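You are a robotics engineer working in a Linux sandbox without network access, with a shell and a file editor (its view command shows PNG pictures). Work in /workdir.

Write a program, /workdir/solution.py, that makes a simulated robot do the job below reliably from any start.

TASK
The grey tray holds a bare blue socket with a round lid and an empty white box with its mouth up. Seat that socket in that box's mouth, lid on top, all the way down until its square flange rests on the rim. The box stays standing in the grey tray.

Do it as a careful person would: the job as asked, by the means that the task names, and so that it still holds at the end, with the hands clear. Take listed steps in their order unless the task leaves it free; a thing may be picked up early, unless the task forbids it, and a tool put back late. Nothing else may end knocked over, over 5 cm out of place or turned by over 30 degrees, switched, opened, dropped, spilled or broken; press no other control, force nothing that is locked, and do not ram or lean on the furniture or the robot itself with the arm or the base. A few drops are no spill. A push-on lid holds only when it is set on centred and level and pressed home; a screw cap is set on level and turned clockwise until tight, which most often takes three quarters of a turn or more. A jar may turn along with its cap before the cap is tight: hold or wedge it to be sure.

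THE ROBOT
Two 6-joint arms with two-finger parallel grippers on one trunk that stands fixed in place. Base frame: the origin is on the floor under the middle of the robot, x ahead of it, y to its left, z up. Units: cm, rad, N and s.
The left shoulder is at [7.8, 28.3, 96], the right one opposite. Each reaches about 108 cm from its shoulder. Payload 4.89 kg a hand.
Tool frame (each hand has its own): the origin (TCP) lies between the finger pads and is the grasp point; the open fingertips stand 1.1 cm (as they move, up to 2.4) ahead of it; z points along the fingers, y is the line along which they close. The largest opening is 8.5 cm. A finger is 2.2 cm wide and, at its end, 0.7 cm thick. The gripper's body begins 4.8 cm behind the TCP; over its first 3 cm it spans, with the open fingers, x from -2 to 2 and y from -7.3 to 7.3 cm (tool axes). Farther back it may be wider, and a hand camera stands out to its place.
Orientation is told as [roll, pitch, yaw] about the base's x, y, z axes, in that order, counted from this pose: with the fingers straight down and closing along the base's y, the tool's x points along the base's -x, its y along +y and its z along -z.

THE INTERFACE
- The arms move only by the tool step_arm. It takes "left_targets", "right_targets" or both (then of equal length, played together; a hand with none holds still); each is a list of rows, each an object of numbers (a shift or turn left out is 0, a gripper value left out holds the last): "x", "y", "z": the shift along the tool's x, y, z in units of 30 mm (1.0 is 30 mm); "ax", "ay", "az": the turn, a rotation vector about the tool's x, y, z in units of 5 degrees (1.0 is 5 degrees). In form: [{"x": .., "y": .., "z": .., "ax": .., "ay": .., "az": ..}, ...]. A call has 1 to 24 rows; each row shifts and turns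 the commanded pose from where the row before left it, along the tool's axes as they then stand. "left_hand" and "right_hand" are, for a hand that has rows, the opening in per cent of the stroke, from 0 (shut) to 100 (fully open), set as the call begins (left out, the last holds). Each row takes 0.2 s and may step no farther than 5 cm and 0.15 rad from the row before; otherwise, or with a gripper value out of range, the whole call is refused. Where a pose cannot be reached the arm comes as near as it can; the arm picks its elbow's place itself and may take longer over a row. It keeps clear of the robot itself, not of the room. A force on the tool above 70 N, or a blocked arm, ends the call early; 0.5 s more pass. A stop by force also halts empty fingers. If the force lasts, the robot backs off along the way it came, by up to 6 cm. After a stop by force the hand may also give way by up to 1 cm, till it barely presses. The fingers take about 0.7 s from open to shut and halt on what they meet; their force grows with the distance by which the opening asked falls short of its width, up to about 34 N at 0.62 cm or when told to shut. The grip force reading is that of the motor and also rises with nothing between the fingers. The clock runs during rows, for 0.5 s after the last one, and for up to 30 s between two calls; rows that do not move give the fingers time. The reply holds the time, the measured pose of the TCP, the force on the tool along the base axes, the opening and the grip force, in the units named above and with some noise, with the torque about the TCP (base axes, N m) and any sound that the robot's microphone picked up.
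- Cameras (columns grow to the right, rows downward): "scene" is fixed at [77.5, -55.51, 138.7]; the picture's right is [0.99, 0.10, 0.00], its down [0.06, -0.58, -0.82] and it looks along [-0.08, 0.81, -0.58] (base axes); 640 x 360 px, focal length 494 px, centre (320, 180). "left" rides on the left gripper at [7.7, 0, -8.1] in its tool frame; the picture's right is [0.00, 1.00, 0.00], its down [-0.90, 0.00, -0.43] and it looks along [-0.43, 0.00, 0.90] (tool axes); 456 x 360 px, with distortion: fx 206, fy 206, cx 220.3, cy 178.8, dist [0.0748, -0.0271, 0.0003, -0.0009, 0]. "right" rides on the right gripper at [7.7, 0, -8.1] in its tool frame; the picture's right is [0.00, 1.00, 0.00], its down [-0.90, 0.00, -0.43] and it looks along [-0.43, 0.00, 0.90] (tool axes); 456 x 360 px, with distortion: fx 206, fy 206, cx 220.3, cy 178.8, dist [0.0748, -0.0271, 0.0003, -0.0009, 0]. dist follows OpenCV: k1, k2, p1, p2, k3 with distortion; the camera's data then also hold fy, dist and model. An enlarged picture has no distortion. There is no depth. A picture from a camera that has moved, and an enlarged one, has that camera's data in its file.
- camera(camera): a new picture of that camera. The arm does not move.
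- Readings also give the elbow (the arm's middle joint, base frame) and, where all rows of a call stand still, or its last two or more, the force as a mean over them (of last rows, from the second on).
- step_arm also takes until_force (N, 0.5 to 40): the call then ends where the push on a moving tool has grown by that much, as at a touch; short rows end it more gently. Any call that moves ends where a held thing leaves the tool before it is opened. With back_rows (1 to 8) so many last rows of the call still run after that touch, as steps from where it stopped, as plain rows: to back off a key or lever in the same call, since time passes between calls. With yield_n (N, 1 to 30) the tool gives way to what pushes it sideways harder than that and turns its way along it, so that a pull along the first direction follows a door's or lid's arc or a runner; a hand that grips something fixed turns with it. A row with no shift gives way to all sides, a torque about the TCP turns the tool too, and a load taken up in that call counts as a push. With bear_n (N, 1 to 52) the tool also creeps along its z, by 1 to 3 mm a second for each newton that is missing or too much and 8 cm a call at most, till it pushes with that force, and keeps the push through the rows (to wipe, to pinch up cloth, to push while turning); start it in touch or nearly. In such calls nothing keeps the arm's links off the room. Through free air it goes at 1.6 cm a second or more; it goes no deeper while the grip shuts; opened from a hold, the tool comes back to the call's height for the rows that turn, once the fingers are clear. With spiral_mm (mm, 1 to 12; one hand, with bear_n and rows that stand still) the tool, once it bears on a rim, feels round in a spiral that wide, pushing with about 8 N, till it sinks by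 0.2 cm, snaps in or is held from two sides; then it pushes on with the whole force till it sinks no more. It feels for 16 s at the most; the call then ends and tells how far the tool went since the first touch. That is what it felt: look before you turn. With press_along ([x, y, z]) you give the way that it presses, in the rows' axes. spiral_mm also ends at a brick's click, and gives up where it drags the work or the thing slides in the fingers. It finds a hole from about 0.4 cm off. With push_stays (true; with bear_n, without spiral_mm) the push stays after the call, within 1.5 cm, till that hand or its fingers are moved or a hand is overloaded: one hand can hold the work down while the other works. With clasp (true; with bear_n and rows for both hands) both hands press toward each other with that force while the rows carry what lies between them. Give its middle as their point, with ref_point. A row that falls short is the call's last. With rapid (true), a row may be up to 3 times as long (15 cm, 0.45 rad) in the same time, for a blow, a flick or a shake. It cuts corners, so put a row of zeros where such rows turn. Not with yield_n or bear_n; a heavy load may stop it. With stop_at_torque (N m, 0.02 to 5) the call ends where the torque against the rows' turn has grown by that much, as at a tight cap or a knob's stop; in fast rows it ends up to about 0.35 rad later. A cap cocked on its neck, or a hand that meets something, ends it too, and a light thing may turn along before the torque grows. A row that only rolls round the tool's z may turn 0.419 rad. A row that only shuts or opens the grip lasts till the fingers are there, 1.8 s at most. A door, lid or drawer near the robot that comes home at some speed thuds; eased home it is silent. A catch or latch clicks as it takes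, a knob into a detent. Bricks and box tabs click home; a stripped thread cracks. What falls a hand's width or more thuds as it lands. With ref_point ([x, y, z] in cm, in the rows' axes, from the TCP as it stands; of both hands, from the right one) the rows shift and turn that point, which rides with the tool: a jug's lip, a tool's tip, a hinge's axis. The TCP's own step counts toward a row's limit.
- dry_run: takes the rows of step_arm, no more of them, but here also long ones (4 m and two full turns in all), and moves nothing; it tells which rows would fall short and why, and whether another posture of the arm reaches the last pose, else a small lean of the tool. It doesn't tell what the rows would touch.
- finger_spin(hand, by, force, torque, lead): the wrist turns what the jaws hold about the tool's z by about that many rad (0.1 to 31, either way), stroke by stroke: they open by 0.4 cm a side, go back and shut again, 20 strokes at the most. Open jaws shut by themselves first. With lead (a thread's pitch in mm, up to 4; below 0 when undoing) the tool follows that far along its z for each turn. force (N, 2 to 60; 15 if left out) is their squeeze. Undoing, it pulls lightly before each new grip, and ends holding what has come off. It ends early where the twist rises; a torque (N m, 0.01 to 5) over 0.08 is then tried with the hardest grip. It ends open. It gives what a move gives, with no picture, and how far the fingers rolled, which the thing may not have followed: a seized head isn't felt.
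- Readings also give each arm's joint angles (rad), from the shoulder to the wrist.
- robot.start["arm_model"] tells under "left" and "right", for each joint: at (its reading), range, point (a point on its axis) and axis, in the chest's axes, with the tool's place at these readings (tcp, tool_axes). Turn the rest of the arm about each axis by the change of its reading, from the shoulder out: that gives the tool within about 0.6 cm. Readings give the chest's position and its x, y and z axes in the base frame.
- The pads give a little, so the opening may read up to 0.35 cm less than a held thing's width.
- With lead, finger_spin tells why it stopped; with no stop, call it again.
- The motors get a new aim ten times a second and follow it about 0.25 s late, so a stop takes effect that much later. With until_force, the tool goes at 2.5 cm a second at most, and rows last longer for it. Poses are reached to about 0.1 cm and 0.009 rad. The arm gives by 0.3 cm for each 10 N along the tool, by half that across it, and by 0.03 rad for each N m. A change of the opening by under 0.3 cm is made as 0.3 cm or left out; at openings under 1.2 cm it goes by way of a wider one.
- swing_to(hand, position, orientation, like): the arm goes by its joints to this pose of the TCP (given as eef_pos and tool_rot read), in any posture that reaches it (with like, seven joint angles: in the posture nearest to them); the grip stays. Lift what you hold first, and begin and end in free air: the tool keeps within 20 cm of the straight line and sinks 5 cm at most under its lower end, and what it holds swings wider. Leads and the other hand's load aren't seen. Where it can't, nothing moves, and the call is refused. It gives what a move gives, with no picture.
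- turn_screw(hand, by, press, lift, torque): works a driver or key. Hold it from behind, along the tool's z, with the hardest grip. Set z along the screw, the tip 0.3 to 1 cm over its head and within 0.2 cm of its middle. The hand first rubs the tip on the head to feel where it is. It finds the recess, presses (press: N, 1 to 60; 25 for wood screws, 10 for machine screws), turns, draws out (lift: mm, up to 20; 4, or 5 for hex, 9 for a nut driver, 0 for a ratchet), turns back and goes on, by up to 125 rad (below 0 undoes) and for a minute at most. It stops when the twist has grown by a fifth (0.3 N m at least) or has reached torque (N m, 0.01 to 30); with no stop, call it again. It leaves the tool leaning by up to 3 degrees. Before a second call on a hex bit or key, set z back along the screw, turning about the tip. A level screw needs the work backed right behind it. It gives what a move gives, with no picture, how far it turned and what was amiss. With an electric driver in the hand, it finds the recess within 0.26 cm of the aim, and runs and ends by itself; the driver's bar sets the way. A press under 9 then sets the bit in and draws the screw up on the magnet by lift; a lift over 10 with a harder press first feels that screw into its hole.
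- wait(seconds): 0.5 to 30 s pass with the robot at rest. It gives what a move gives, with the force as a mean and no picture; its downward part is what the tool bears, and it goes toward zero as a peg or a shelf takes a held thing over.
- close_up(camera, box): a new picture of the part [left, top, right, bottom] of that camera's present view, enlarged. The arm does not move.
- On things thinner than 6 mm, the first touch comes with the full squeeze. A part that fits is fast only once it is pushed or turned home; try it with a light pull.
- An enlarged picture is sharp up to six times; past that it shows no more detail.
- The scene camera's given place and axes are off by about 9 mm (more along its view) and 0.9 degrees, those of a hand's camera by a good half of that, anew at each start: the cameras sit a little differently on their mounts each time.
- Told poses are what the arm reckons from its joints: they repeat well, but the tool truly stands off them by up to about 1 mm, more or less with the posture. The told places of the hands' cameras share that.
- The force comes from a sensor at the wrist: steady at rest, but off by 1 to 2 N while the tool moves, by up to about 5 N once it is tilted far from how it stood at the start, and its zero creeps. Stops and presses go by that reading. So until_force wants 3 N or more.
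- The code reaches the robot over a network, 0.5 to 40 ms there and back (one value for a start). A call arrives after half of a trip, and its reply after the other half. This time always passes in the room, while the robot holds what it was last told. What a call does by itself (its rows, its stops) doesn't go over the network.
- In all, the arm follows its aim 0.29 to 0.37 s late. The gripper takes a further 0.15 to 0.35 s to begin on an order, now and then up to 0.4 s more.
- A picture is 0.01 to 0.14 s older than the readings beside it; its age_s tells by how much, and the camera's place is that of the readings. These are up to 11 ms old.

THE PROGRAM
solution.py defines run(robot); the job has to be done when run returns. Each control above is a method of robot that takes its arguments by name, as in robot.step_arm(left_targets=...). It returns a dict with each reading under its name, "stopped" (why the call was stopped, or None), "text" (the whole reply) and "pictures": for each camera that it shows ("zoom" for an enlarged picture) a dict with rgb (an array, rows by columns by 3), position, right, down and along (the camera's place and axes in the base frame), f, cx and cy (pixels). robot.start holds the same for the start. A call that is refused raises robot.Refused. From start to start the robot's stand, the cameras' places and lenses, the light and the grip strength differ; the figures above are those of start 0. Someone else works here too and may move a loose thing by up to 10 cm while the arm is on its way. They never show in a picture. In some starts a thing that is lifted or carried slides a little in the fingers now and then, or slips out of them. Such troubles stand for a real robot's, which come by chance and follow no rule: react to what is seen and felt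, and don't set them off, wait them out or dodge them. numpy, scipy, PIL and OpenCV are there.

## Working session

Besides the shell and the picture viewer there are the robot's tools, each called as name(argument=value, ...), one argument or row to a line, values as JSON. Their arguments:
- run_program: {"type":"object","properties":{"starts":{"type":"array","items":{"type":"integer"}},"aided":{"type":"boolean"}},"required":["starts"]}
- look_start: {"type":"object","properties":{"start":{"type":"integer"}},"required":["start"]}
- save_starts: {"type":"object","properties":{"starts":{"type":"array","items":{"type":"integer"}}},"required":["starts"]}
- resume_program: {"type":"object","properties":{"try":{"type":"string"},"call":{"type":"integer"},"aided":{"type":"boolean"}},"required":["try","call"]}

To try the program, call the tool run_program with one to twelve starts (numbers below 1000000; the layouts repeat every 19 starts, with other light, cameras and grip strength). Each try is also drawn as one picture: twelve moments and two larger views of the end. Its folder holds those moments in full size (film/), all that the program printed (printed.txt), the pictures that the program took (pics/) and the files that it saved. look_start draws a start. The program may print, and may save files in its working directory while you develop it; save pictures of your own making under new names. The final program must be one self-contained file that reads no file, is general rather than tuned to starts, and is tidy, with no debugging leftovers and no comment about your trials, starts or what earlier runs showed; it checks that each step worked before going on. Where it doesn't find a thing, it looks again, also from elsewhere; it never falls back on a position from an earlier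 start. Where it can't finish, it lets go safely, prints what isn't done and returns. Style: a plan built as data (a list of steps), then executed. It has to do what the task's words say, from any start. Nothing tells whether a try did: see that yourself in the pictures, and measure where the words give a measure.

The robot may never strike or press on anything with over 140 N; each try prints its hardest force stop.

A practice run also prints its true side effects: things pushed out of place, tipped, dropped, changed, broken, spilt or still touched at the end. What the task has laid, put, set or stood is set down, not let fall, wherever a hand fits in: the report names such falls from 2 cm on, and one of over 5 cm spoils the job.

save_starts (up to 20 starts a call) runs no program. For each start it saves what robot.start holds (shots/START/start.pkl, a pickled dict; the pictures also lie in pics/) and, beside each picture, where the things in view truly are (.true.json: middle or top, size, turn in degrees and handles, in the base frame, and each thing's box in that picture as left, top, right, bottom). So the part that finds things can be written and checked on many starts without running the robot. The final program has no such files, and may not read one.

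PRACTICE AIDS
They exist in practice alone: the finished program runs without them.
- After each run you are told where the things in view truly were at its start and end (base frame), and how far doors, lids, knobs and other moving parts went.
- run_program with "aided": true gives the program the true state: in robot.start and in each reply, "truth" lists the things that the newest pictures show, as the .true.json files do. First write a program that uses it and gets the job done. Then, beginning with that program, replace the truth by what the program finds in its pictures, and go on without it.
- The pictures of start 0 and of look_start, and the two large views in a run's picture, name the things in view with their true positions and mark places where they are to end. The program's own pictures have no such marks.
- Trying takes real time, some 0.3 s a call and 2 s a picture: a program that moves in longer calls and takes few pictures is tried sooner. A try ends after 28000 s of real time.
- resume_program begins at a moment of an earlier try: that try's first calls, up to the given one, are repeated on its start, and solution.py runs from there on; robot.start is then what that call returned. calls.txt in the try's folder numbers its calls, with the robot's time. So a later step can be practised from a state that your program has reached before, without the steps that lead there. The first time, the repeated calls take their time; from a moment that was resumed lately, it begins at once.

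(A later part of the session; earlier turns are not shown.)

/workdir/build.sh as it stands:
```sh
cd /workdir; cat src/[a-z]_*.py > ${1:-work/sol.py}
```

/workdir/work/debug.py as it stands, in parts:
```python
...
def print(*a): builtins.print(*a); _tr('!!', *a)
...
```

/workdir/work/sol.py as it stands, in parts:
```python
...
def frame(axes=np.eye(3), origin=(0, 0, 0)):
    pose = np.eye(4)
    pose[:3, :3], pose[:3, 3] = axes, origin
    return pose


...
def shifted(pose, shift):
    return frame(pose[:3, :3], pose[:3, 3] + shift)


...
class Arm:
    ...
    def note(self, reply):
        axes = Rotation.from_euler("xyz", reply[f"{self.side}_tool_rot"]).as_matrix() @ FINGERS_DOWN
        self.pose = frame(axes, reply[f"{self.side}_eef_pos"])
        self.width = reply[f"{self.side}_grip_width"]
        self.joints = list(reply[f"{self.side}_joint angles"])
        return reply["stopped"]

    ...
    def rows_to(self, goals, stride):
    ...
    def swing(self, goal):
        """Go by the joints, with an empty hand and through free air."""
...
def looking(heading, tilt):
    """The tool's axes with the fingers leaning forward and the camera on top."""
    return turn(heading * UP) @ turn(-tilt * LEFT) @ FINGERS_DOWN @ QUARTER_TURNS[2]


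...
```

```bash
cd /workdir && cat runs/011_start38/trace.txt | cut -c1-260 | head -70; echo; cat runs/011_start41/trace.txt | cut -c1-260 | head -150
```

```text
   1 camera {'camera': 'scene'} 
== find the tray (0.0s) S None B None
   2 swing_to right 0 {} t 4.1 [79.06, 1.65, 97.75] w 8.53 F [1.0, 1.2, 0.2] 
   3 wait right 0 {} t 5.1 [79.06, 1.65, 97.75] w 8.53 F [0.9, 1.1, 0.1] 
   4 close_up {'camera': 'right', 'box': [47, 87, 393, 360]} 
      outline 1.00 [78.32  1.64 98.37] yaw -10.6 tilt 131.9
   5 camera {'camera': 'right'} 
   6 close_up {'camera': 'right', 'box': [178, 120, 275, 197]} 
      fit 0.97 [93.   -1.65 80.7 ] yaw -0.0 tilt 0.4
== find the socket (1.2s) S [93.   -1.65 80.7 ] yaw -0.0 tilt 0.4 B None
   7 close_up {'camera': 'right', 'box': [104, 138, 177, 196]} 
      outline 1.00 [92.98 10.35 82.55] yaw -0.1 tilt 0.0
== find the box (0.3s) S [93.   -1.65 80.7 ] yaw -0.0 tilt 0.4 B [92.98 10.35 82.55] yaw -0.1 tilt 0.0
== choose a grip (0.5s) S [93.   -1.65 80.7 ] yaw -0.0 tilt 0.4 B [92.98 10.35 82.55] yaw -0.1 tilt 0.0
   transfer right 4.4 5.4 cost 0.3 to [92.98 10.35 82.55] yaw -0.1 tilt 0.0 [array([ 9.82, -2.81, 92.51]), array([ 3.12, -2.71, 94.7 ])] z [ 0.74 -0.06 -0.67] [ 0.74 -0.07 -0.67]
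   8 swing_to right 0 {} t 8.4 [89.5, -1.43, 92.31] w 8.53 F [0.3, 1.3, 0.3] 
   9 wait right 0 {} t 9.4 [89.49, -1.39, 92.34] w 8.53 F [0.3, 1.1, 0.5] 
   10 step_arm right 4 {'right_hand': 63.529411764705884} t 11.5 [89.49, -1.39, 92.34] w 5.4 F [0.4, 1.3, 0.7] 
   11 step_arm right 6 {} t 13.4 [89.55, -1.32, 85.77] w 5.4 F [0.7, 1.3, 0.5] 
   12 close_up {'camera': 'right', 'box': [157, 160, 288, 264]} 
      fit 0.96 [93.   -1.6  80.72] yaw -0.0 tilt 0.2
   13 step_arm right 3 {} t 14.8 [89.55, -1.33, 85.78] w 5.4 F [0.6, 1.3, 0.4] 
   14 step_arm right 10 {'until_force': 8} t 17.5 [92.23, -1.58, 83.42] w 5.4 F [0.1, 0.9, 0.2] 
== reach for the socket (0.1s) S [93.   -1.6  80.72] yaw -0.0 tilt 0.2 B [92.98 10.35 82.55] yaw -0.1 tilt 0.0
   15 step_arm right 4 {'right_hand': 0.0} t 19.4 [92.22, -1.57, 83.42] w 4.4 F [0.0, 1.1, 0.2] 
== grip the socket (0.0s) S [93.   -1.6  80.72] yaw -0.0 tilt 0.2 B [92.98 10.35 82.55] yaw -0.1 tilt 0.0
   16 close_up {'camera': 'right', 'box': [140, 181, 305, 311]} 
      fit 0.91 [93.02 -1.62 80.75] yaw 0.0 tilt 0.1
   17 step_arm right 6 {} t 21.4 [92.2, -1.56, 88.12] w 4.4 F [0.8, 1.1, 0.0] 
   18 close_up {'camera': 'right', 'box': [139, 181, 304, 312]} 
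      fit 0.91 [93.01 -1.61 85.43] yaw 0.0 tilt 0.1
== lift the socket (0.2s) S [93.01 -1.61 85.43] yaw 0.0 tilt 0.1 B [92.98 10.35 82.55] yaw -0.1 tilt 0.0
   19 close_up {'camera': 'right', 'box': [0, 211, 140, 322]} 
      outline 1.00 [93.01 10.37 82.52] yaw -0.1 tilt 0.0
== check the box (0.2s) S [93.01 -1.61 85.43] yaw 0.0 tilt 0.1 B [93.01 10.37 82.52] yaw -0.1 tilt 0.0
   20 step_arm right 10 {} t 24.4 [92.2, 10.47, 88.15] w 4.4 F [0.9, 0.6, 0.2] 
   21 close_up {'camera': 'right', 'box': [140, 181, 305, 311]} 
      fit 0.90 [93.01 10.42 85.46] yaw -0.1 tilt 0.3
== carry the socket (0.1s) S [93.01 10.42 85.46] yaw -0.1 tilt 0.3 B [93.01 10.37 82.52] yaw -0.1 tilt 0.0
   22 step_arm right 12 {'until_force': 4} t 27.6 [92.23, 10.48, 85.2] w 4.4 F [0.8, 0.5, 2.8] 
   23 step_arm right 3 {'until_force': 4} t 28.8 [92.17, 10.46, 85.22] w 4.4 F [0.8, 0.6, 1.5] stopped in row 3 (right hand): the force on the tool changed by as much as was asked; the commanded pose now lies on the row's line, as far along as the tool got
   24 close_up {'camera': 'right', 'box': [140, 181, 305, 311]} 
      fit 0.90 [92.97 10.38 82.55] yaw -0.1 tilt 0.1
== lower the socket (0.1s) S [92.97 10.38 82.55] yaw -0.1 tilt 0.1 B [93.01 10.37 82.52] yaw -0.1 tilt 0.0
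   25 step_arm right 4 {'right_hand': 63.529411764705884} t 30.8 [92.16, 10.46, 85.22] w 5.4 F [0.5, 0.7, 0.0] 
   26 step_arm right 7 {} t 32.9 [89.63, 10.71, 92.27] w 5.4 F [0.7, 1.4, 0.2] 
== let go (0.0s) S [92.97 10.38 82.55] yaw -0.1 tilt 0.1 B [93.01 10.37 82.52] yaw -0.1 tilt 0.0
   refused swing_to it found no way there; nothing moved
== check the seat (0.0s) S [92.97 10.38 82.55] yaw -0.1 tilt 0.1 B [93.01 10.37 82.52] yaw -0.1 tilt 0.0
!! check the seat: it found no way there; nothing moved
== let go (0.0s) S [92.97 10.38 82.55] yaw -0.1 tilt 0.1 B [93.01 10.37 82.52] yaw -0.1 tilt 0.0
   refused swing_to it found no way there; nothing moved
== check the seat (0.0s) S [92.97 10.38 82.55] yaw -0.1 tilt 0.1 B [93.01 10.37 82.52] yaw -0.1 tilt 0.0
!! check the seat: it found no way there; nothing moved
== let go (0.0s) S [92.97 10.38 82.55] yaw -0.1 tilt 0.1 B [93.01 10.37 82.52] yaw -0.1 tilt 0.0
   refused swing_to it found no way there; nothing moved
== check the seat (0.0s) S [92.97 10.38 82.55] yaw -0.1 tilt 0.1 B [93.01 10.37 82.52] yaw -0.1 tilt 0.0
!! check the seat: it found no way there; nothing moved
== let go (0.0s) S [92.97 10.38 82.55] yaw -0.1 tilt 0.1 B [93.01 10.37 82.52] yaw -0.1 tilt 0.0
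   refused swing_to it found no way there; nothing moved
== check the seat (0.0s) S [92.97 10.38 82.55] yaw -0.1 tilt 0.1 B [93.01 10.37 82.52] yaw -0.1 tilt 0.0
!! check the seat: it found no way there; nothing moved
== let go (0.0s) S [92.97 10.38 82.55] yaw -0.1 tilt 0.1 B [93.01 10.37 82.52] yaw -0.1 tilt 0.0
   refused swing_to it found no way there; nothing moved
== check the seat (0.0s) S [92.97 10.38 82.55] yaw -0.1 tilt 0.1 B [93.01 10.37 82.52] yaw -0.1 tilt 0.0
!! check the seat: it found no way there; nothing moved
== let go (0.0s) S [92.97 10.38 82.55] yaw -0.1 tilt 0.1 B [93.01 10.37 82.52] yaw -0.1 tilt 0.0
   refused swing_to it found no way there; nothing moved
== check the seat (0.0s) S [92.97 10.38 82.55] yaw -0.1 tilt 0.1 B [93.01 10.37 82.52] yaw -0.1 tilt 0.0
!! check the seat: it found no way there; nothing moved

   1 camera {'camera': 'scene'} 
== find the tray (0.0s) S None B None
   2 swing_to right 0 {} t 4.3 [79.84, 1.39, 100.38] w 8.52 F [-0.3, -3.4, -2.4] 
   3 wait right 0 {} t 5.3 [79.84, 1.37, 100.4] w 8.52 F [-0.3, -3.5, -2.4] 
   4 close_up {'camera': 'right', 'box': [48, 87, 394, 360]} 
      outline 0.99 [ 79.7    1.58 101.26] yaw -10.5 tilt 131.5
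   5 camera {'camera': 'right'} 
   6 close_up {'camera': 'right', 'box': [177, 130, 269, 202]} 
      fit 0.96 [93.04 -1.6  80.73] yaw 0.0 tilt 0.3
== find the socket (1.3s) S [93.04 -1.6  80.73] yaw 0.0 tilt 0.3 B None
   7 close_up {'camera': 'right', 'box': [109, 147, 177, 201]} 
      outline 1.00 [93.   10.4  82.56] yaw 0.0 tilt 0.0
== find the box (0.3s) S [93.04 -1.6  80.73] yaw 0.0 tilt 0.3 B [93.   10.4  82.56] yaw 0.0 tilt 0.0
== choose a grip (0.5s) S [93.04 -1.6  80.73] yaw 0.0 tilt 0.3 B [93.   10.4  82.56] yaw 0.0 tilt 0.0
   transfer right 4.4 5.4 cost 0.3 to [93.   10.4  82.56] yaw 0.0 tilt 0.0 [array([ 9.71, -2.81, 92.61]), array([ 3.05, -2.71, 94.72])] z [ 0.74 -0.06 -0.67] [ 0.74 -0.06 -0.67]
   8 swing_to right 0 {} t 8.8 [89.52, -1.38, 92.34] w 8.52 F [-0.4, -3.3, -3.1] 
   9 wait right 0 {} t 9.8 [89.55, -1.37, 92.38] w 8.52 F [-0.7, -3.6, -3.1] 
   10 step_arm right 4 {'right_hand': 63.529411764705884} t 11.9 [89.55, -1.37, 92.38] w 5.4 F [-0.5, -3.3, -2.7] 
   11 step_arm right 6 {} t 13.8 [89.6, -1.3, 85.74] w 5.4 F [0.6, -3.3, -2.6] 
   12 close_up {'camera': 'right', 'box': [152, 151, 285, 255]} 
      fit 0.00 [93.04 -1.6  80.73] yaw 0.0 tilt 0.3
      fit 0.63 [98.34  5.76 69.1 ] yaw -11.9 tilt 49.6
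== reach for the socket (0.6s) S [93.04 -1.6  80.73] yaw 0.0 tilt 0.3 B [93.   10.4  82.56] yaw 0.0 tilt 0.0
!! reach for the socket: the socket is no longer where it was
   13 step_arm right 7 {} t 16.5 [87.04, -1.06, 92.39] w 5.44 F [0.3, -3.0, -3.3] 
   14 swing_to right 0 {} t 17.5 [83.19, 0.17, 92.71] w 5.44 F [0.4, -3.4, -2.8] 
   15 wait right 0 {} t 18.6 [83.21, 0.15, 92.72] w 5.44 F [0.4, -3.7, -3.0] 
   16 step_arm right 4 {'right_hand': 100.0} t 20.5 [83.21, 0.15, 92.72] w 8.52 F [0.4, -3.9, -3.1] 
   17 camera {'camera': 'right'} 
   18 close_up {'camera': 'right', 'box': [110, 120, 229, 214]} 
      fit 0.95 [93.76  4.14 80.73] yaw -1.4 tilt 0.6
== find the socket (0.6s) S [93.76  4.14 80.73] yaw -1.4 tilt 0.6 B [93.   10.4  82.56] yaw 0.0 tilt 0.0
   19 close_up {'camera': 'right', 'box': [61, 138, 154, 213]} 
      outline 1.00 [93.   10.36 82.56] yaw 0.0 tilt 0.0
== find the box (0.3s) S [93.76  4.14 80.73] yaw -1.4 tilt 0.6 B [93.   10.36 82.56] yaw 0.0 tilt 0.0
== choose a grip (0.2s) S [93.76  4.14 80.73] yaw -1.4 tilt 0.6 B [93.   10.36 82.56] yaw 0.0 tilt 0.0
   transfer right 4.4 4.9 cost 2.7 to [93.   10.36 82.56] yaw 0.0 tilt 0.0 [array([ 9.02,  2.86, 92.45]), array([ 6.69,  2.9 , 94.26])] z [ 0.59  0.46 -0.67] [ 0.57  0.48 -0.67]
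   20 swing_to right 0 {} t 28.7 [90.99, 2.01, 92.34] w 8.52 F [0.7, -4.3, -0.4] 
   21 wait right 0 {} t 29.8 [90.98, 2.02, 92.34] w 8.52 F [0.8, -4.3, 0.0] 
   22 step_arm right 4 {'right_hand': 57.64705882352942} t 31.9 [90.99, 2.02, 92.34] w 4.92 F [0.9, -4.2, -0.1] 
   23 step_arm right 6 {} t 33.8 [91.0, 2.0, 85.79] w 4.92 F [0.4, -3.4, 0.4] 
   24 close_up {'camera': 'right', 'box': [152, 151, 284, 255]} 
      fit 0.94 [93.7   4.12 80.78] yaw -1.1 tilt 0.5
   25 step_arm right 3 {} t 35.1 [91.07, 2.01, 85.84] w 4.92 F [0.7, -3.7, -0.3] 
   26 step_arm right 9 {'until_force': 8} t 37.6 [93.04, 3.54, 83.57] w 4.92 F [0.4, -3.5, -0.1] 
== reach for the socket (0.1s) S [93.7   4.12 80.78] yaw -1.1 tilt 0.5 B [93.   10.36 82.56] yaw 0.0 tilt 0.0
   27 step_arm right 4 {'right_hand': 0.0} t 39.5 [93.04, 3.54, 83.58] w 4.4 F [0.1, -3.5, -0.1] 
== grip the socket (0.0s) S [93.7   4.12 80.78] yaw -1.1 tilt 0.5 B [93.   10.36 82.56] yaw 0.0 tilt 0.0
   28 close_up {'camera': 'right', 'box': [135, 169, 300, 299]} 
      fit 0.94 [93.76  4.09 80.76] yaw -1.1 tilt 0.7
   29 step_arm right 6 {} t 41.0 [93.03, 3.56, 88.29] w 2.6 F [-0.1, -4.0, -0.5] stopped in row 5 (right hand): the held thing left the tool; the commanded pose is now the measured one
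== lift the socket (0.1s) S [93.76  4.09 80.76] yaw -1.1 tilt 0.7 B [93.   10.36 82.56] yaw 0.0 tilt 0.0
!! lift the socket: the right hand did not get through (stopped in row 5 (right hand): the held thing left the tool; the commanded pose is now the measured one)
   30 wait right 0 {} t 42.5 [93.03, 3.56, 88.28] w 0.0 F [-0.1, -4.0, -0.5] 
   31 step_arm right 5 {} t 44.2 [91.0, 1.94, 92.36] w 0.0 F [0.8, -4.2, -0.6] 
   32 step_arm right 4 {'right_hand': 100.0} t 46.5 [91.0, 1.93, 92.35] w 8.48 F [0.6, -4.1, -0.5] 
   33 swing_to right 0 {} t 53.5 [83.85, 5.84, 92.72] w 8.48 F [-0.2, -3.3, -3.6] 
   34 wait right 0 {} t 54.5 [83.86, 5.83, 92.74] w 8.48 F [-0.3, -3.8, -3.6] 
   35 camera {'camera': 'right'} 
   36 close_up {'camera': 'right', 'box': [170, 129, 292, 225]} 
      fit 0.96 [91.88  2.92 80.75] yaw -15.5 tilt 0.5
== find the socket (0.5s) S [91.88  2.92 80.75] yaw -15.5 tilt 0.5 B [93.   10.36 82.56] yaw 0.0 tilt 0.0
   37 close_up {'camera': 'right', 'box': [114, 136, 207, 210]} 
      outline 1.00 [93.   10.6  82.55] yaw -0.3 tilt 0.0
== find the box (0.3s) S [91.88  2.92 80.75] yaw -15.5 tilt 0.5 B [93.   10.6  82.55] yaw -0.3 tilt 0.0
== choose a grip (0.0s) S [91.88  2.92 80.75] yaw -15.5 tilt 0.5 B [93.   10.6  82.55] yaw -0.3 tilt 0.0
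   transfer right 4.4 4.9 cost 0.3 to [93.   10.6  82.55] yaw -0.3 tilt 0.0 [array([ 5.2 , -2.49, 93.96]), array([ 2.88, -2.7 , 94.72])] z [ 0.69 -0.26 -0.68] [ 0.74 -0.07 -0.67]
   38 swing_to right 0 {} t 56.6 [88.71, 4.1, 92.4] w 8.48 F [-0.7, -2.5, -3.3] 
   39 wait right 0 {} t 57.7 [88.7, 4.11, 92.4] w 8.48 F [-0.9, -2.4, -3.3] 
   40 step_arm right 4 {'right_hand': 57.64705882352942} t 59.8 [88.7, 4.11, 92.39] w 4.88 F [-0.8, -2.5, -3.5] 
   41 step_arm right 6 {} t 61.6 [88.68, 4.09, 85.81] w 4.88 F [-0.2, -2.7, -3.0] 
   42 close_up {'camera': 'right', 'box': [151, 151, 283, 256]} 
      fit 0.95 [91.88  2.91 80.76] yaw -15.5 tilt 0.1
   43 step_arm right 3 {} t 63.0 [88.66, 4.1, 85.82] w 4.88 F [-0.4, -2.2, -2.8] 
   44 step_arm right 9 {'until_force': 8} t 65.5 [91.06, 3.22, 83.45] w 4.88 F [-0.5, -3.0, -4.0] 
== reach for the socket (0.1s) S [91.88  2.91 80.76] yaw -15.5 tilt 0.1 B [93.   10.6  82.55] yaw -0.3 tilt 0.0
   45 step_arm right 4 {'right_hand': 0.0} t 67.4 [91.05, 3.22, 83.46] w 4.4 F [-0.8, -2.8, -3.6] 
== grip the socket (0.0s) S [91.88  2.91 80.76] yaw -15.5 tilt 0.1 B [93.   10.6  82.55] yaw -0.3 tilt 0.0
   46 close_up {'camera': 'right', 'box': [135, 169, 300, 299]} 
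      fit 0.91 [91.89  2.88 80.77] yaw -15.4 tilt 0.1
   47 step_arm right 6 {} t 69.4 [91.08, 3.21, 88.14] w 4.4 F [-0.1, -2.8, -4.3] 
   48 close_up {'camera': 'right', 'box': [135, 169, 300, 299]} 
      fit 0.90 [91.91  2.88 85.43] yaw -15.4 tilt 0.1
== lift the socket (0.1s) S [91.91  2.88 85.43] yaw -15.4 tilt 0.1 B [93.   10.6  82.55] yaw -0.3 tilt 0.0
   49 close_up {'camera': 'right', 'box': [36, 209, 178, 321]} 
      outline 0.50 [92.99 10.56 82.59] yaw -0.2 tilt 0.0
   50 camera {'camera': 'right'} 
   51 step_arm right 9 {} t 72.4 [84.1, 10.77, 88.14] w 4.4 F [-0.2, -3.4, -2.9] 
   52 close_up {'camera': 'right', 'box': [135, 169, 300, 299]} 
      fit 0.91 [84.99 10.67 85.45] yaw -0.4 tilt 0.6
   53 close_up {'camera': 'right', 'box': [154, 100, 268, 190]} 
      outline 1.00 [93.01 10.6  82.55] yaw -0.3 tilt 0.0
== check the box (0.6s) S [84.99 10.67 85.45] yaw -0.4 tilt 0.6 B [93.01 10.6  82.55] yaw -0.3 tilt 0.0
   54 step_arm right 8 {} t 75.0 [92.07, 10.66, 88.14] w 4.36 F [-0.5, -2.9, -2.9] 
   55 close_up {'camera': 'right', 'box': [135, 169, 300, 299]} 
      fit 0.93 [92.86 10.53 85.38] yaw 3.7 tilt 1.3
   56 step_arm right 5 {} t 76.8 [92.3, 10.75, 88.27] w 4.36 F [-0.5, -3.5, -3.5] 
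   57 close_up {'camera': 'right', 'box': [136, 171, 300, 301]} 
      fit 0.92 [93.03 10.63 85.5 ] yaw -0.2 tilt 0.5
== carry the socket (0.2s) S [93.03 10.63 85.5 ] yaw -0.2 tilt 0.5 B [93.01 10.6  82.55] yaw -0.3 tilt 0.0
   58 step_arm right 12 {'until_force': 4} t 80.0 [92.39, 10.72, 85.31] w 4.36 F [-0.8, -3.7, 0.1] 
   59 step_arm right 3 {'until_force': 4} t 81.2 [92.36, 10.73, 85.31] w 4.36 F [0.3, -2.8, -2.0] stopped in row 3 (right hand): the force on the tool changed by as much as was asked; the commanded pose now lies on the row's line, as far along as the tool got
   60 close_up {'camera': 'right', 'box': [135, 171, 300, 301]} 
      fit 0.92 [93.04 10.58 82.54] yaw -0.2 tilt 0.2
== lower the socket (0.1s) S [93.04 10.58 82.54] yaw -0.2 tilt 0.2 B [93.01 10.6  82.55] yaw -0.3 tilt 0.0
   61 step_arm right 4 {'right_hand': 63.529411764705884} t 83.2 [92.36, 10.73, 85.32] w 5.36 F [-0.4, -2.7, -3.2] 
   62 step_arm right 7 {} t 85.3 [89.83, 11.17, 92.3] w 5.36 F [-0.4, -3.5, -2.6] 
== let go (0.0s) S [93.04 10.58 82.54] yaw -0.2 tilt 0.2 B [93.01 10.6  82.55] yaw -0.3 tilt 0.0
   refused swing_to it found no way there; nothing moved
== check the seat (0.0s) S [93.04 10.58 82.54] yaw -0.2 tilt 0.2 B [93.01 10.6  82.55] yaw -0.3 tilt 0.0
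!! check the seat: it found no way there; nothing moved
== let go (0.0s) S [93.04 10.58 82.54] yaw -0.2 tilt 0.2 B [93.01 10.6  82.55] yaw -0.3 tilt 0.0
   refused swing_to it found no way there; nothing moved
== check the seat (0.0s) S [93.04 10.58 82.54] yaw -0.2 tilt 0.2 B [93.01 10.6  82.55] yaw -0.3 tilt 0.0
!! check the seat: it found no way there; nothing moved
== let go (0.0s) S [93.04 10.58 82.54] yaw -0.2 tilt 0.2 B [93.01 10.6  82.55] yaw -0.3 tilt 0.0
   refused swing_to it found no way there; nothing moved
== check the seat (0.0s) S [93.04 10.58 82.54] yaw -0.2 tilt 0.2 B [93.01 10.6  82.55] yaw -0.3 tilt 0.0
!! check the seat: it found no way there; nothing moved
== let go (0.0s) S [93.04 10.58 82.54] yaw -0.2 tilt 0.2 B [93.01 10.6  82.55] yaw -0.3 tilt 0.0
   refused swing_to it found no way there; nothing moved
== check the seat (0.0s) S [93.04 10.58 82.54] yaw -0.2 tilt 0.2 B [93.01 10.6  82.55] yaw -0.3 tilt 0.0
!! check the seat: it found no way there; nothing moved
== let go (0.0s) S [93.04 10.58 82.54] yaw -0.2 tilt 0.2 B [93.01 10.6  82.55] yaw -0.3 tilt 0.0
   refused swing_to it found no way there; nothing moved
== check the seat (0.0s) S [93.04 10.58 82.54] yaw -0.2 tilt 0.2 B [93.01 10.6  82.55] yaw -0.3 tilt 0.0
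!! check the seat: it found no way there; nothing moved
== let go (0.0s) S [93.04 10.58 82.54] yaw -0.2 tilt 0.2 B [93.01 10.6  82.55] yaw -0.3 tilt 0.0
   refused swing_to it found no way there; nothing moved
== check the seat (0.0s) S [93.04 10.58 82.54] yaw -0.2 tilt 0.2 B [93.01 10.6  82.55] yaw -0.3 tilt 0.0
!! check the seat: it found no way there; nothing moved
== let go (0.0s) S [93.04 10.58 82.54] yaw -0.2 tilt 0.2 B [93.01 10.6  82.55] yaw -0.3 tilt 0.0
   refused swing_to it found no way there; nothing moved
== check the seat (0.0s) S [93.04 10.58 82.54] yaw -0.2 tilt 0.2 B [93.01 10.6  82.55] yaw -0.3 tilt 0.0
!! check the seat: it found no way there; nothing moved
== let go (0.0s) S [93.04 10.58 82.54] yaw -0.2 tilt 0.2 B [93.01 10.6  82.55] yaw -0.3 tilt 0.0
   refused swing_to it found no way there; nothing moved
== check the seat (0.0s) S [93.04 10.58 82.54] yaw -0.2 tilt 0.2 B [93.01 10.6  82.55] yaw -0.3 tilt 0.0
!! check the seat: it found no way there; nothing moved
== let go (0.0s) S [93.04 10.58 82.54] yaw -0.2 tilt 0.2 B [93.01 10.6  82.55] yaw -0.3 tilt 0.0
   refused swing_to it found no way there; nothing moved
== check the seat (0.0s) S [93.04 10.58 82.54] yaw -0.2 tilt 0.2 B [93.01 10.6  82.55] yaw -0.3 tilt 0.0
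!! check the seat: it found no way there; nothing moved
== let go (0.0s) S [93.04 10.58 82.54] yaw -0.2 tilt 0.2 B [93.01 10.6  82.55] yaw -0.3 tilt 0.0
   refused swing_to it found no way there; nothing moved
== check the seat (0.0s) S [93.04 10.58 82.54] yaw -0.2 tilt 0.2 B [93.01 10.6  82.55] yaw -0.3 tilt 0.0
!! check the seat: it found no way there; nothing moved
== let go (0.0s) S [93.04 10.58 82.54] yaw -0.2 tilt 0.2 B [93.01 10.6  82.55] yaw -0.3 tilt 0.0
   refused swing_to it found no way there; nothing moved
== check the seat (0.0s) S [93.04 10.58 82.54] yaw -0.2 tilt 0.2 B [93.01 10.6  82.55] yaw -0.3 tilt 0.0
```

View /workdir/runs/011_start41/film.png

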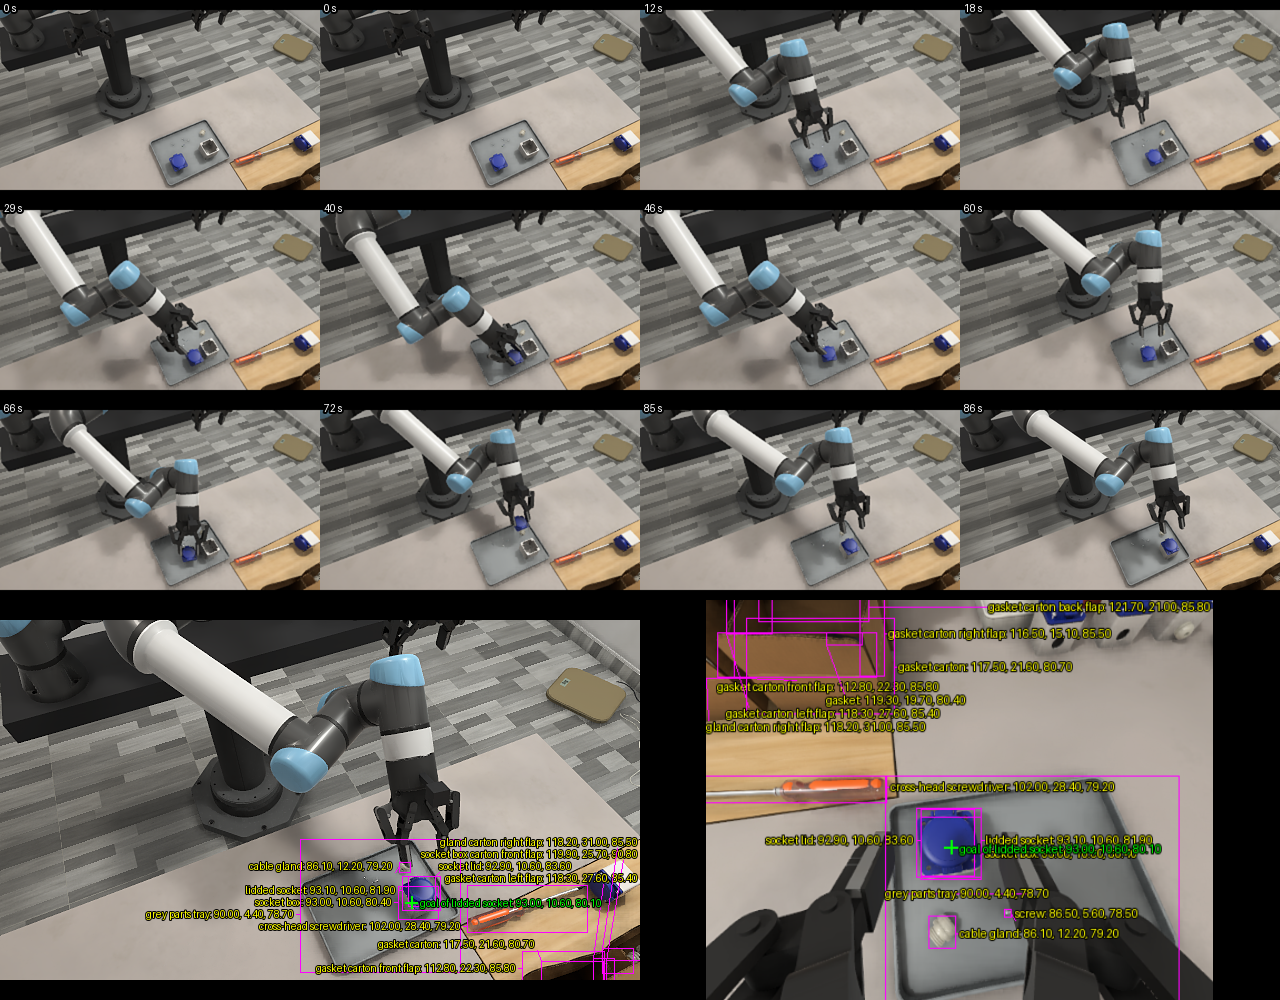

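```bash
cd /workdir && cat > work/t_ref.py <<'E'
import pickle,sys
for d in sys.argv[1:]:
    s,log=pickle.load(open('runs/%s/log.pkl'%d,'rb'))
    print(d,s['left_eef_pos'],s['left_elbow'],s['left_joint angles'])
    last=None
    for n,k,r in log:
        if isinstance(r,str): print(' REFUSED',k); print('   from',last['right_eef_pos'],last['right_tool_rot'],last['right_joint angles'],last['right_elbow']); break
        if 'time_s' in r: last=r
        if n=='swing_to': print(' ok',k['position'],k['orientation'],r['right_joint angles'],r['text'][:150])
E
python3 work/t_ref.py 011_start38 011_start41 011_start20 009_start22; grep -c . runs/009_start22/trace.txt; grep swing runs/009_start22/trace.txt
```

```text
011_start38 [65.73, 25.19, 105.11] [18.01, 40.59, 136.7] [0.056, 0.288, 0.0, 1.473, 1.763, 1.571, 0.056]
 ok [79.09208689547275, 1.6293633420982907, 97.73751881863963] [0.0, 0.8377580409572785, 2.9670597283903604] [0.517, 0.766, 0.0, 1.314, 2.787, 2.066, -2.632] time_s: 4.1
left_eef_pos: [65.73, 25.2, 105.11]
left_tool_rot: [0.0, 0.0, 0.0]
left_wrist_force: [0.2, 0.0, 0.0]
left_wrist_torque: [-0.01, 0.02, 0.0]
 ok [89.53996802981477, -1.3749208270817328, 92.34550566336965] [-0.009133636492790309, 0.8394914750064815, 3.047449760960745] [0.398, 0.97, 0.0, 1.089, 2.834, 1.923, -2.798] time_s: 8.4
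left_eef_pos: [65.74, 25.19, 105.1]
left_tool_rot: [0.0, -0.002, 0.0]
left_wrist_force: [-0.2, 0.1, 0.0]
left_wrist_torque: [-0.02, -0.03,
 REFUSED {'hand': 'right', 'position': [83.1349710622716, 12.133595598908675, 92.72036441180357], 'orientation': [0.0, 0.8377580409572785, 2.9670597283903604], 'like': [0.532, 1.166, 0.0, 0.684, 2.583, 2.014, -2.5584098377004816]}
   from [89.63, 10.71, 92.27] [0.003, 0.833, 3.061] [0.532, 1.166, 0.0, 0.684, 2.583, 2.014, -2.7] [39.3, -21.59, 112.69]
011_start41 [61.32, 24.63, 106.67] [13.79, 40.71, 137.81] [0.072, 0.185, 0.0, 1.562, 1.747, 1.571, 0.07]
 ok [79.82761987242827, 1.40389319488337, 100.40625976968653] [0.0, 0.8377580409572785, 2.9670597283903604] [0.508, 0.745, 0.0, 1.279, 2.738, 2.059, -2.644] time_s: 4.3
left_eef_pos: [61.32, 24.64, 106.67]
left_tool_rot: [0.0, 0.0, 0.0]
left_wrist_force: [-0.1, 0.2, -0.3]
left_wrist_torque: [-0.02, -0.01, 
 ok [89.58449220249314, -1.3251025332296984, 92.3640238797787] [-0.008670989211276403, 0.8372624518413891, 3.0483209132773883] [0.4, 0.972, 0.0, 1.086, 2.831, 1.929, -2.796] time_s: 8.8
left_eef_pos: [61.34, 24.62, 106.66]
left_tool_rot: [0.0, 0.0, -0.002]
left_wrist_force: [0.4, 0.1, 0.0]
left_wrist_torque: [-0.01, 0.06, 
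 ok [83.18875312399689, 0.14033158138017243, 92.73144315431267] [0.0, 0.8377580409572785, 2.9670597283903604] [0.469, 0.881, 0.0, 1.25, 2.861, 2.03, -2.676] time_s: 17.5
left_eef_pos: [61.31, 24.64, 106.68]
left_tool_rot: [0.0, 0.0, 0.0]
left_wrist_force: [-0.4, 0.3, 0.2]
left_wrist_torque: [-0.04, -0.05, 
 ok [91.01352651029019, 2.016805890176059, 92.36162726301221] [0.014693080526566593, 0.8386695868962724, -2.456505904768024] [0.262, 0.981, 0.0, 1.075, 2.852, 1.274, 2.848] time_s: 28.7
left_eef_pos: [61.32, 24.63, 106.67]
left_tool_rot: [0.0, 0.0, 0.0]
left_wrist_force: [-0.4, 0.4, 0.0]
left_wrist_torque: [-0.05, -0.06, 
 ok [83.85613008237142, 5.804648918796109, 92.76162726301222] [0.0, 0.8377580409572785, 2.9670597283903604] [0.532, 0.969, 0.0, 1.066, 2.735, 2.077, -2.625] time_s: 53.5
left_eef_pos: [61.32, 24.63, 106.67]
left_tool_rot: [0.0, 0.0, 0.0]
left_wrist_force: [-0.3, 0.4, 0.2]
left_wrist_torque: [-0.07, -0.06, 
 ok [88.68212279574168, 4.123117269381, 92.34836795274926] [0.0010379145753840469, 0.8288706409030793, 2.784361242185735] [0.511, 1.098, 0.0, 0.791, 2.494, 2.169, -2.463] time_s: 56.6
left_eef_pos: [61.32, 24.63, 106.68]
left_tool_rot: [0.0, 0.0, 0.0]
left_wrist_force: [-0.1, 0.5, -0.2]
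left_wrist_torque: [-0.08, -0.02,
 REFUSED {'hand': 'right', 'position': [83.22612349693235, 12.336184318419072, 92.7488773714883], 'orientation': [0.0, 0.8377580409572785, 2.9670597283903604], 'like': [0.546, 1.211, 0.0, 0.578, 2.475, 2.07, -2.5572386680347816]}
   from [89.83, 11.17, 92.3] [0.008, 0.823, 2.988] [0.546, 1.211, 0.0, 0.578, 2.475, 2.07, -2.618] [39.57, -20.7, 110.91]
011_start20 [60.57, 15.72, 102.63] [16.79, 38.81, 137.01] [0.225, 0.267, 0.0, 1.564, 1.831, 1.571, 0.227]
 ok [85.012026700181, -7.208897885914732, 99.57976033689982] [2.220446049250313e-16, 0.8377580409572785, 2.7925268031909276] [0.401, 0.782, 0.0, 1.229, 2.693, 2.103, -2.583] time_s: 3.9
left_eef_pos: [60.56, 15.73, 102.63]
left_tool_rot: [0.0, 0.002, 0.002]
left_wrist_force: [0.4, 0.0, 0.2]
left_wrist_torque: [0.0, 0.06, 0
 ok [94.56709486151777, -11.016934439644082, 92.37222903467531] [-0.010419383033718699, 0.8432386919022301, 2.9597923619769055] [0.278, 0.988, 0.0, 1.058, 2.831, 1.902, -2.82] time_s: 8.5
left_eef_pos: [60.56, 15.7, 102.63]
left_tool_rot: [0.0, 0.002, 0.002]
left_wrist_force: [0.7, -0.2, 0.2]
left_wrist_torque: [0.05, 0.12, 
 ok [88.18126831359719, 2.0765429531588184, 92.79462418805647] [0.0, 0.8377580409572785, 2.9670597283903604] [0.464, 1.002, 0.0, 1.005, 2.735, 2.033, -2.679] time_s: 34.5
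left_eef_pos: [60.56, 15.71, 102.62]
left_tool_rot: [0.0, 0.002, 0.002]
left_wrist_force: [1.1, -0.6, -0.5]
left_wrist_torque: [0.09, 0.2
 ok [56.63, -26.03, 111.58] [0.0, -0.0020000000000000018, 0.0] [0.049, 0.052, 0.0, 1.587, 1.639, 1.567, 0.051] time_s: 42.0
left_eef_pos: [60.56, 15.7, 102.63]
left_tool_rot: [0.0, 0.002, 0.002]
left_wrist_force: [0.7, -0.2, -0.1]
left_wrist_torque: [0.04, 0.13
009_start22 [71.51, 33.49, 102.14] [22.51, 42.5, 135.21] [-0.075, 0.398, 0.0, 1.4, 1.799, 1.569, -0.073]
 ok [79.14290688864278, -1.9183308554384304, 99.79530081067988] [0.0, 0.8377580409572785, -2.96705972839036] [0.188, 0.037, 0.0, 1.737, 1.772, 1.571, 0.187] time_s: 3.9
left_eef_pos: [79.13, -1.93, 99.82]
left_tool_rot: [-0.002, 0.836, -2.969]
left_wrist_force: [-0.5, -1.1, -0.6]
left_wrist_torque: [0.08, 
 ok [89.65430323589048, -2.542506752036483, 92.30188750717114] [0.0027076343925849233, 0.8409491725496658, -2.8765914521706826] [0.188, 0.037, 0.0, 1.737, 1.772, 1.571, 0.187] time_s: 8.4
left_eef_pos: [89.65, -2.53, 92.26]
left_tool_rot: [-0.005, 0.838, -2.878]
left_wrist_force: [-0.8, -1.3, -0.5]
left_wrist_torque: [0.09, 
 ok [83.59432953044939, 6.949635706517876, 92.70357064386961] [2.220446049250313e-16, 0.8377580409572785, -2.7925268031909267] [0.188, 0.037, 0.0, 1.737, 1.772, 1.571, 0.187] time_s: 33.9
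left_eef_pos: [83.59, 6.94, 92.74]
left_tool_rot: [0.0, 0.84, -2.792]
left_wrist_force: [-0.8, -1.5, -0.5]
left_wrist_torque: [0.12, -0.0
 ok [71.51, 33.49, 102.14] [-0.0009999999999999996, -0.0019999999999997797, 0.002] [0.188, 0.037, 0.0, 1.737, 1.772, 1.571, 0.187] time_s: 41.0
left_eef_pos: [71.48, 33.47, 102.14]
left_tool_rot: [-0.002, -0.005, 0.001]
left_wrist_force: [0.1, -0.3, -0.5]
left_wrist_torque: [0.02,
58
   2 swing_to left 0 {} t 3.9 [79.13, -1.93, 99.82] w 8.52 F [-0.5, -1.1, -0.6] 
   8 swing_to left 0 {} t 8.4 [89.65, -2.53, 92.26] w 8.52 F [-0.8, -1.3, -0.5] 
   27 swing_to left 0 {} t 33.9 [83.59, 6.94, 92.74] w 5.4 F [-0.8, -1.5, -0.5] 
   32 swing_to left 0 {} t 41.0 [71.48, 33.47, 102.14] w 8.49 F [0.1, -0.3, -0.5] 
```

```bash
cd /workdir && cat runs/011_start38/calls.txt | sed -n 24,30p | cut -c1-150; cat > work/x.py <<'E'


def run(robot):
    r, l = Arm2(robot, 'right'), Arm2(robot, 'left')
    goal = frame(looking(deg(-10), deg(48)), [83.135, 12.134, 92.72])
    print(robot.dry_run(right_targets=r.rows_to([goal], 2))['text'][:600])
    try: r.swing(goal); print('went')
    except robot.Refused as e: print('refused', e)
    l.swing(shifted(l.pose, [-8, 17, 0]))
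    try: r.swing(goal); print('went after the left hand moved')
    except robot.Refused as e: print('refused', e)
class Arm2(Arm):
    def __init__(s, robot, side):
        s.robot, s.side = robot, side; s.note(robot.wait(seconds=0.5))
    def posture(s, g): return 0, s.joints[6]
E
sh build.sh; cat work/sol.py work/x.py > solution.py
```

```text
24 28.8 s close_up
25 30.8 s step_arm
26 32.9 s step_arm
```

resume_program(
  try="011_start38",
  call=26,
)

```text
start 38: the program ran to its end; ended at 39 s after 8 calls; force stops 0; side effects: none; picture: runs/012_start38/film.png
truly, at the start (base frame, cm): lidded socket middle [93.1, -1.6, 80.1], turned -90.0 degrees; socket box mouth top [93.0, 10.4, 80.1], turned -90.0 degrees; cable gland middle [86.1, 12.2, 79.2], turned 125.0 degrees; socket box middle [93.0, 10.4, 80.4], turned -90.0 degrees; grey parts tray middle [90.0, 4.4, 78.7], turned -90.0 degrees; cross-head screwdriver middle [102.0, 28.4, 79.2], turned -96.0 degrees; socket lid middle [92.9, -1.6, 81.8], turned to -0.0 degrees (shut 0.0, open 115.0)
truly, at the end (base frame, cm): lidded socket middle [93.1, 10.4, 81.9], turned -90.0 degrees; socket box mouth top [93.0, 10.4, 80.1], turned -90.0 degrees; socket lid middle [92.9, 10.4, 83.6], turned to -0.0 degrees (shut 0.0, open 115.0); cable gland middle [86.1, 12.2, 79.2], turned 125.0 degrees; screw middle [86.5, 5.6, 78.5], turned 158.0 degrees; socket box middle [93.0, 10.4, 80.4], turned -90.0 degrees; screw middle [87.5, 3.4, 78.5], turned -2.0 degrees; grey parts tray middle [90.0, 4.4, 78.7], turned -90.0 degrees; screw middle [85.3, 0.1, 78.5], turned 88.0 degrees; cross-head screwdriver middle [102.0, 28.4, 79.2], turned -96.0 degrees; gasket carton front flap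 middle [112.8, 22.3, 85.8], turned to 8.0 degrees (shut -90.0, open 8.0); gasket carton right flap middle [116.5, 15.1, 85.5], turned to 0.0 degrees (shut -90.0, open 0.0); gasket carton middle [117.5, 21.6, 80.7], turned -98.0 degrees; gasket middle [117.2, 21.3, 78.5], turned -70.0 degrees; socket lid middle [105.1, 41.2, 80.5], turned to -0.0 degrees (shut 0.0, open 115.0); gasket middle [119.3, 19.7, 80.4], turned -98.0 degrees
truly, parts that move: socket lid turns from 0 (shut) to 115 (open) degrees: -0 at the start, -0 to -0 on the way, -0 at the end; gasket carton front flap turns from -90 (shut) to 8 (open) degrees: 8 at the start, 8 to 8 on the way, 8 at the end; gasket carton right flap turns from -90 (shut) to 0 (open) degrees: 0 at the start, 0 to 0 on the way, 0 at the end; socket lid turns from 0 (shut) to 115 (open) degrees: -0 at the start, -0 to -0 on the way, -0 at the end; socket lid turns from 0 (shut) to 115 (open) degrees: -0 at the start, -0 to -0 on the way, -0 at the end; socket lid turns from 0 (shut) to 115 (open) degrees: -0 at the start, -0 to -0 on the way, -0 at the end; socket lid turns from 0 (shut) to 115 (open) degrees: -0 at the start, -0 to -0 on the way, -0 at the end; gasket carton left flap turns from -90 (shut) to 0 (open) degrees: -15 at the start, -15 to -15 on the way, -15 at the end
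right hand would fall short: row 2, 3, 4 (row 2: the arm would meet the other arm; short by 0.5 cm and 0.0 rad; no clear posture reaches the last pose from here; it does with the tool turned by [0.175, -0.035, 0.192] rad about the base axes)
refused it found no way there; nothing moved
went after the left hand moved
```

```bash
cd /workdir && python3 - <<'E'
import pickle,glob,json,numpy as np
L=[];R=[]
for f in glob.glob('shots/*/start.pkl'):
    s=pickle.load(open(f,'rb')); L.append(s['left_eef_pos']); R.append(s['right_eef_pos'])
print(np.min(L,0),np.max(L,0),np.min(R,0),np.max(R,0))
for k in (0,1,3):
    seen={}
    for f in glob.glob('shots/%d/**/*.true.json'%k,recursive=True):
        d=json.load(open(f)); d=d if isinstance(d,list) else d.get('things',d)
        for t in d:
            seen[(t['name'],tuple(t.get('centre',[])))]=t.get('size')
    print(k); 
    for (n,c),z in sorted(seen.items()):
        if 'socket' in n and 'flap' not in n or 'tray' in n: print('   ',n,c,z)
E
```

```text
[ 51.66  15.72 101.48] [ 71.51  35.89 111.61] [ 52.3  -34.92 102.33] [ 70.97 -14.9  111.92]
0
    lidded socket (93.1, -1.6, 80.1) [5.0, 5.2, 3.7]
    socket box mouth () [4.3, 4.3]
1
    lidded socket (98.1, -11.6, 80.1) [5.0, 5.2, 3.7]
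    socket box mouth () [4.3, 4.3]
    socket lid (97.9, -11.6, 81.8) None
3
    lidded socket (93.1, -1.6, 80.1) [5.0, 5.2, 3.7]
    socket box mouth () [4.3, 4.3]
```

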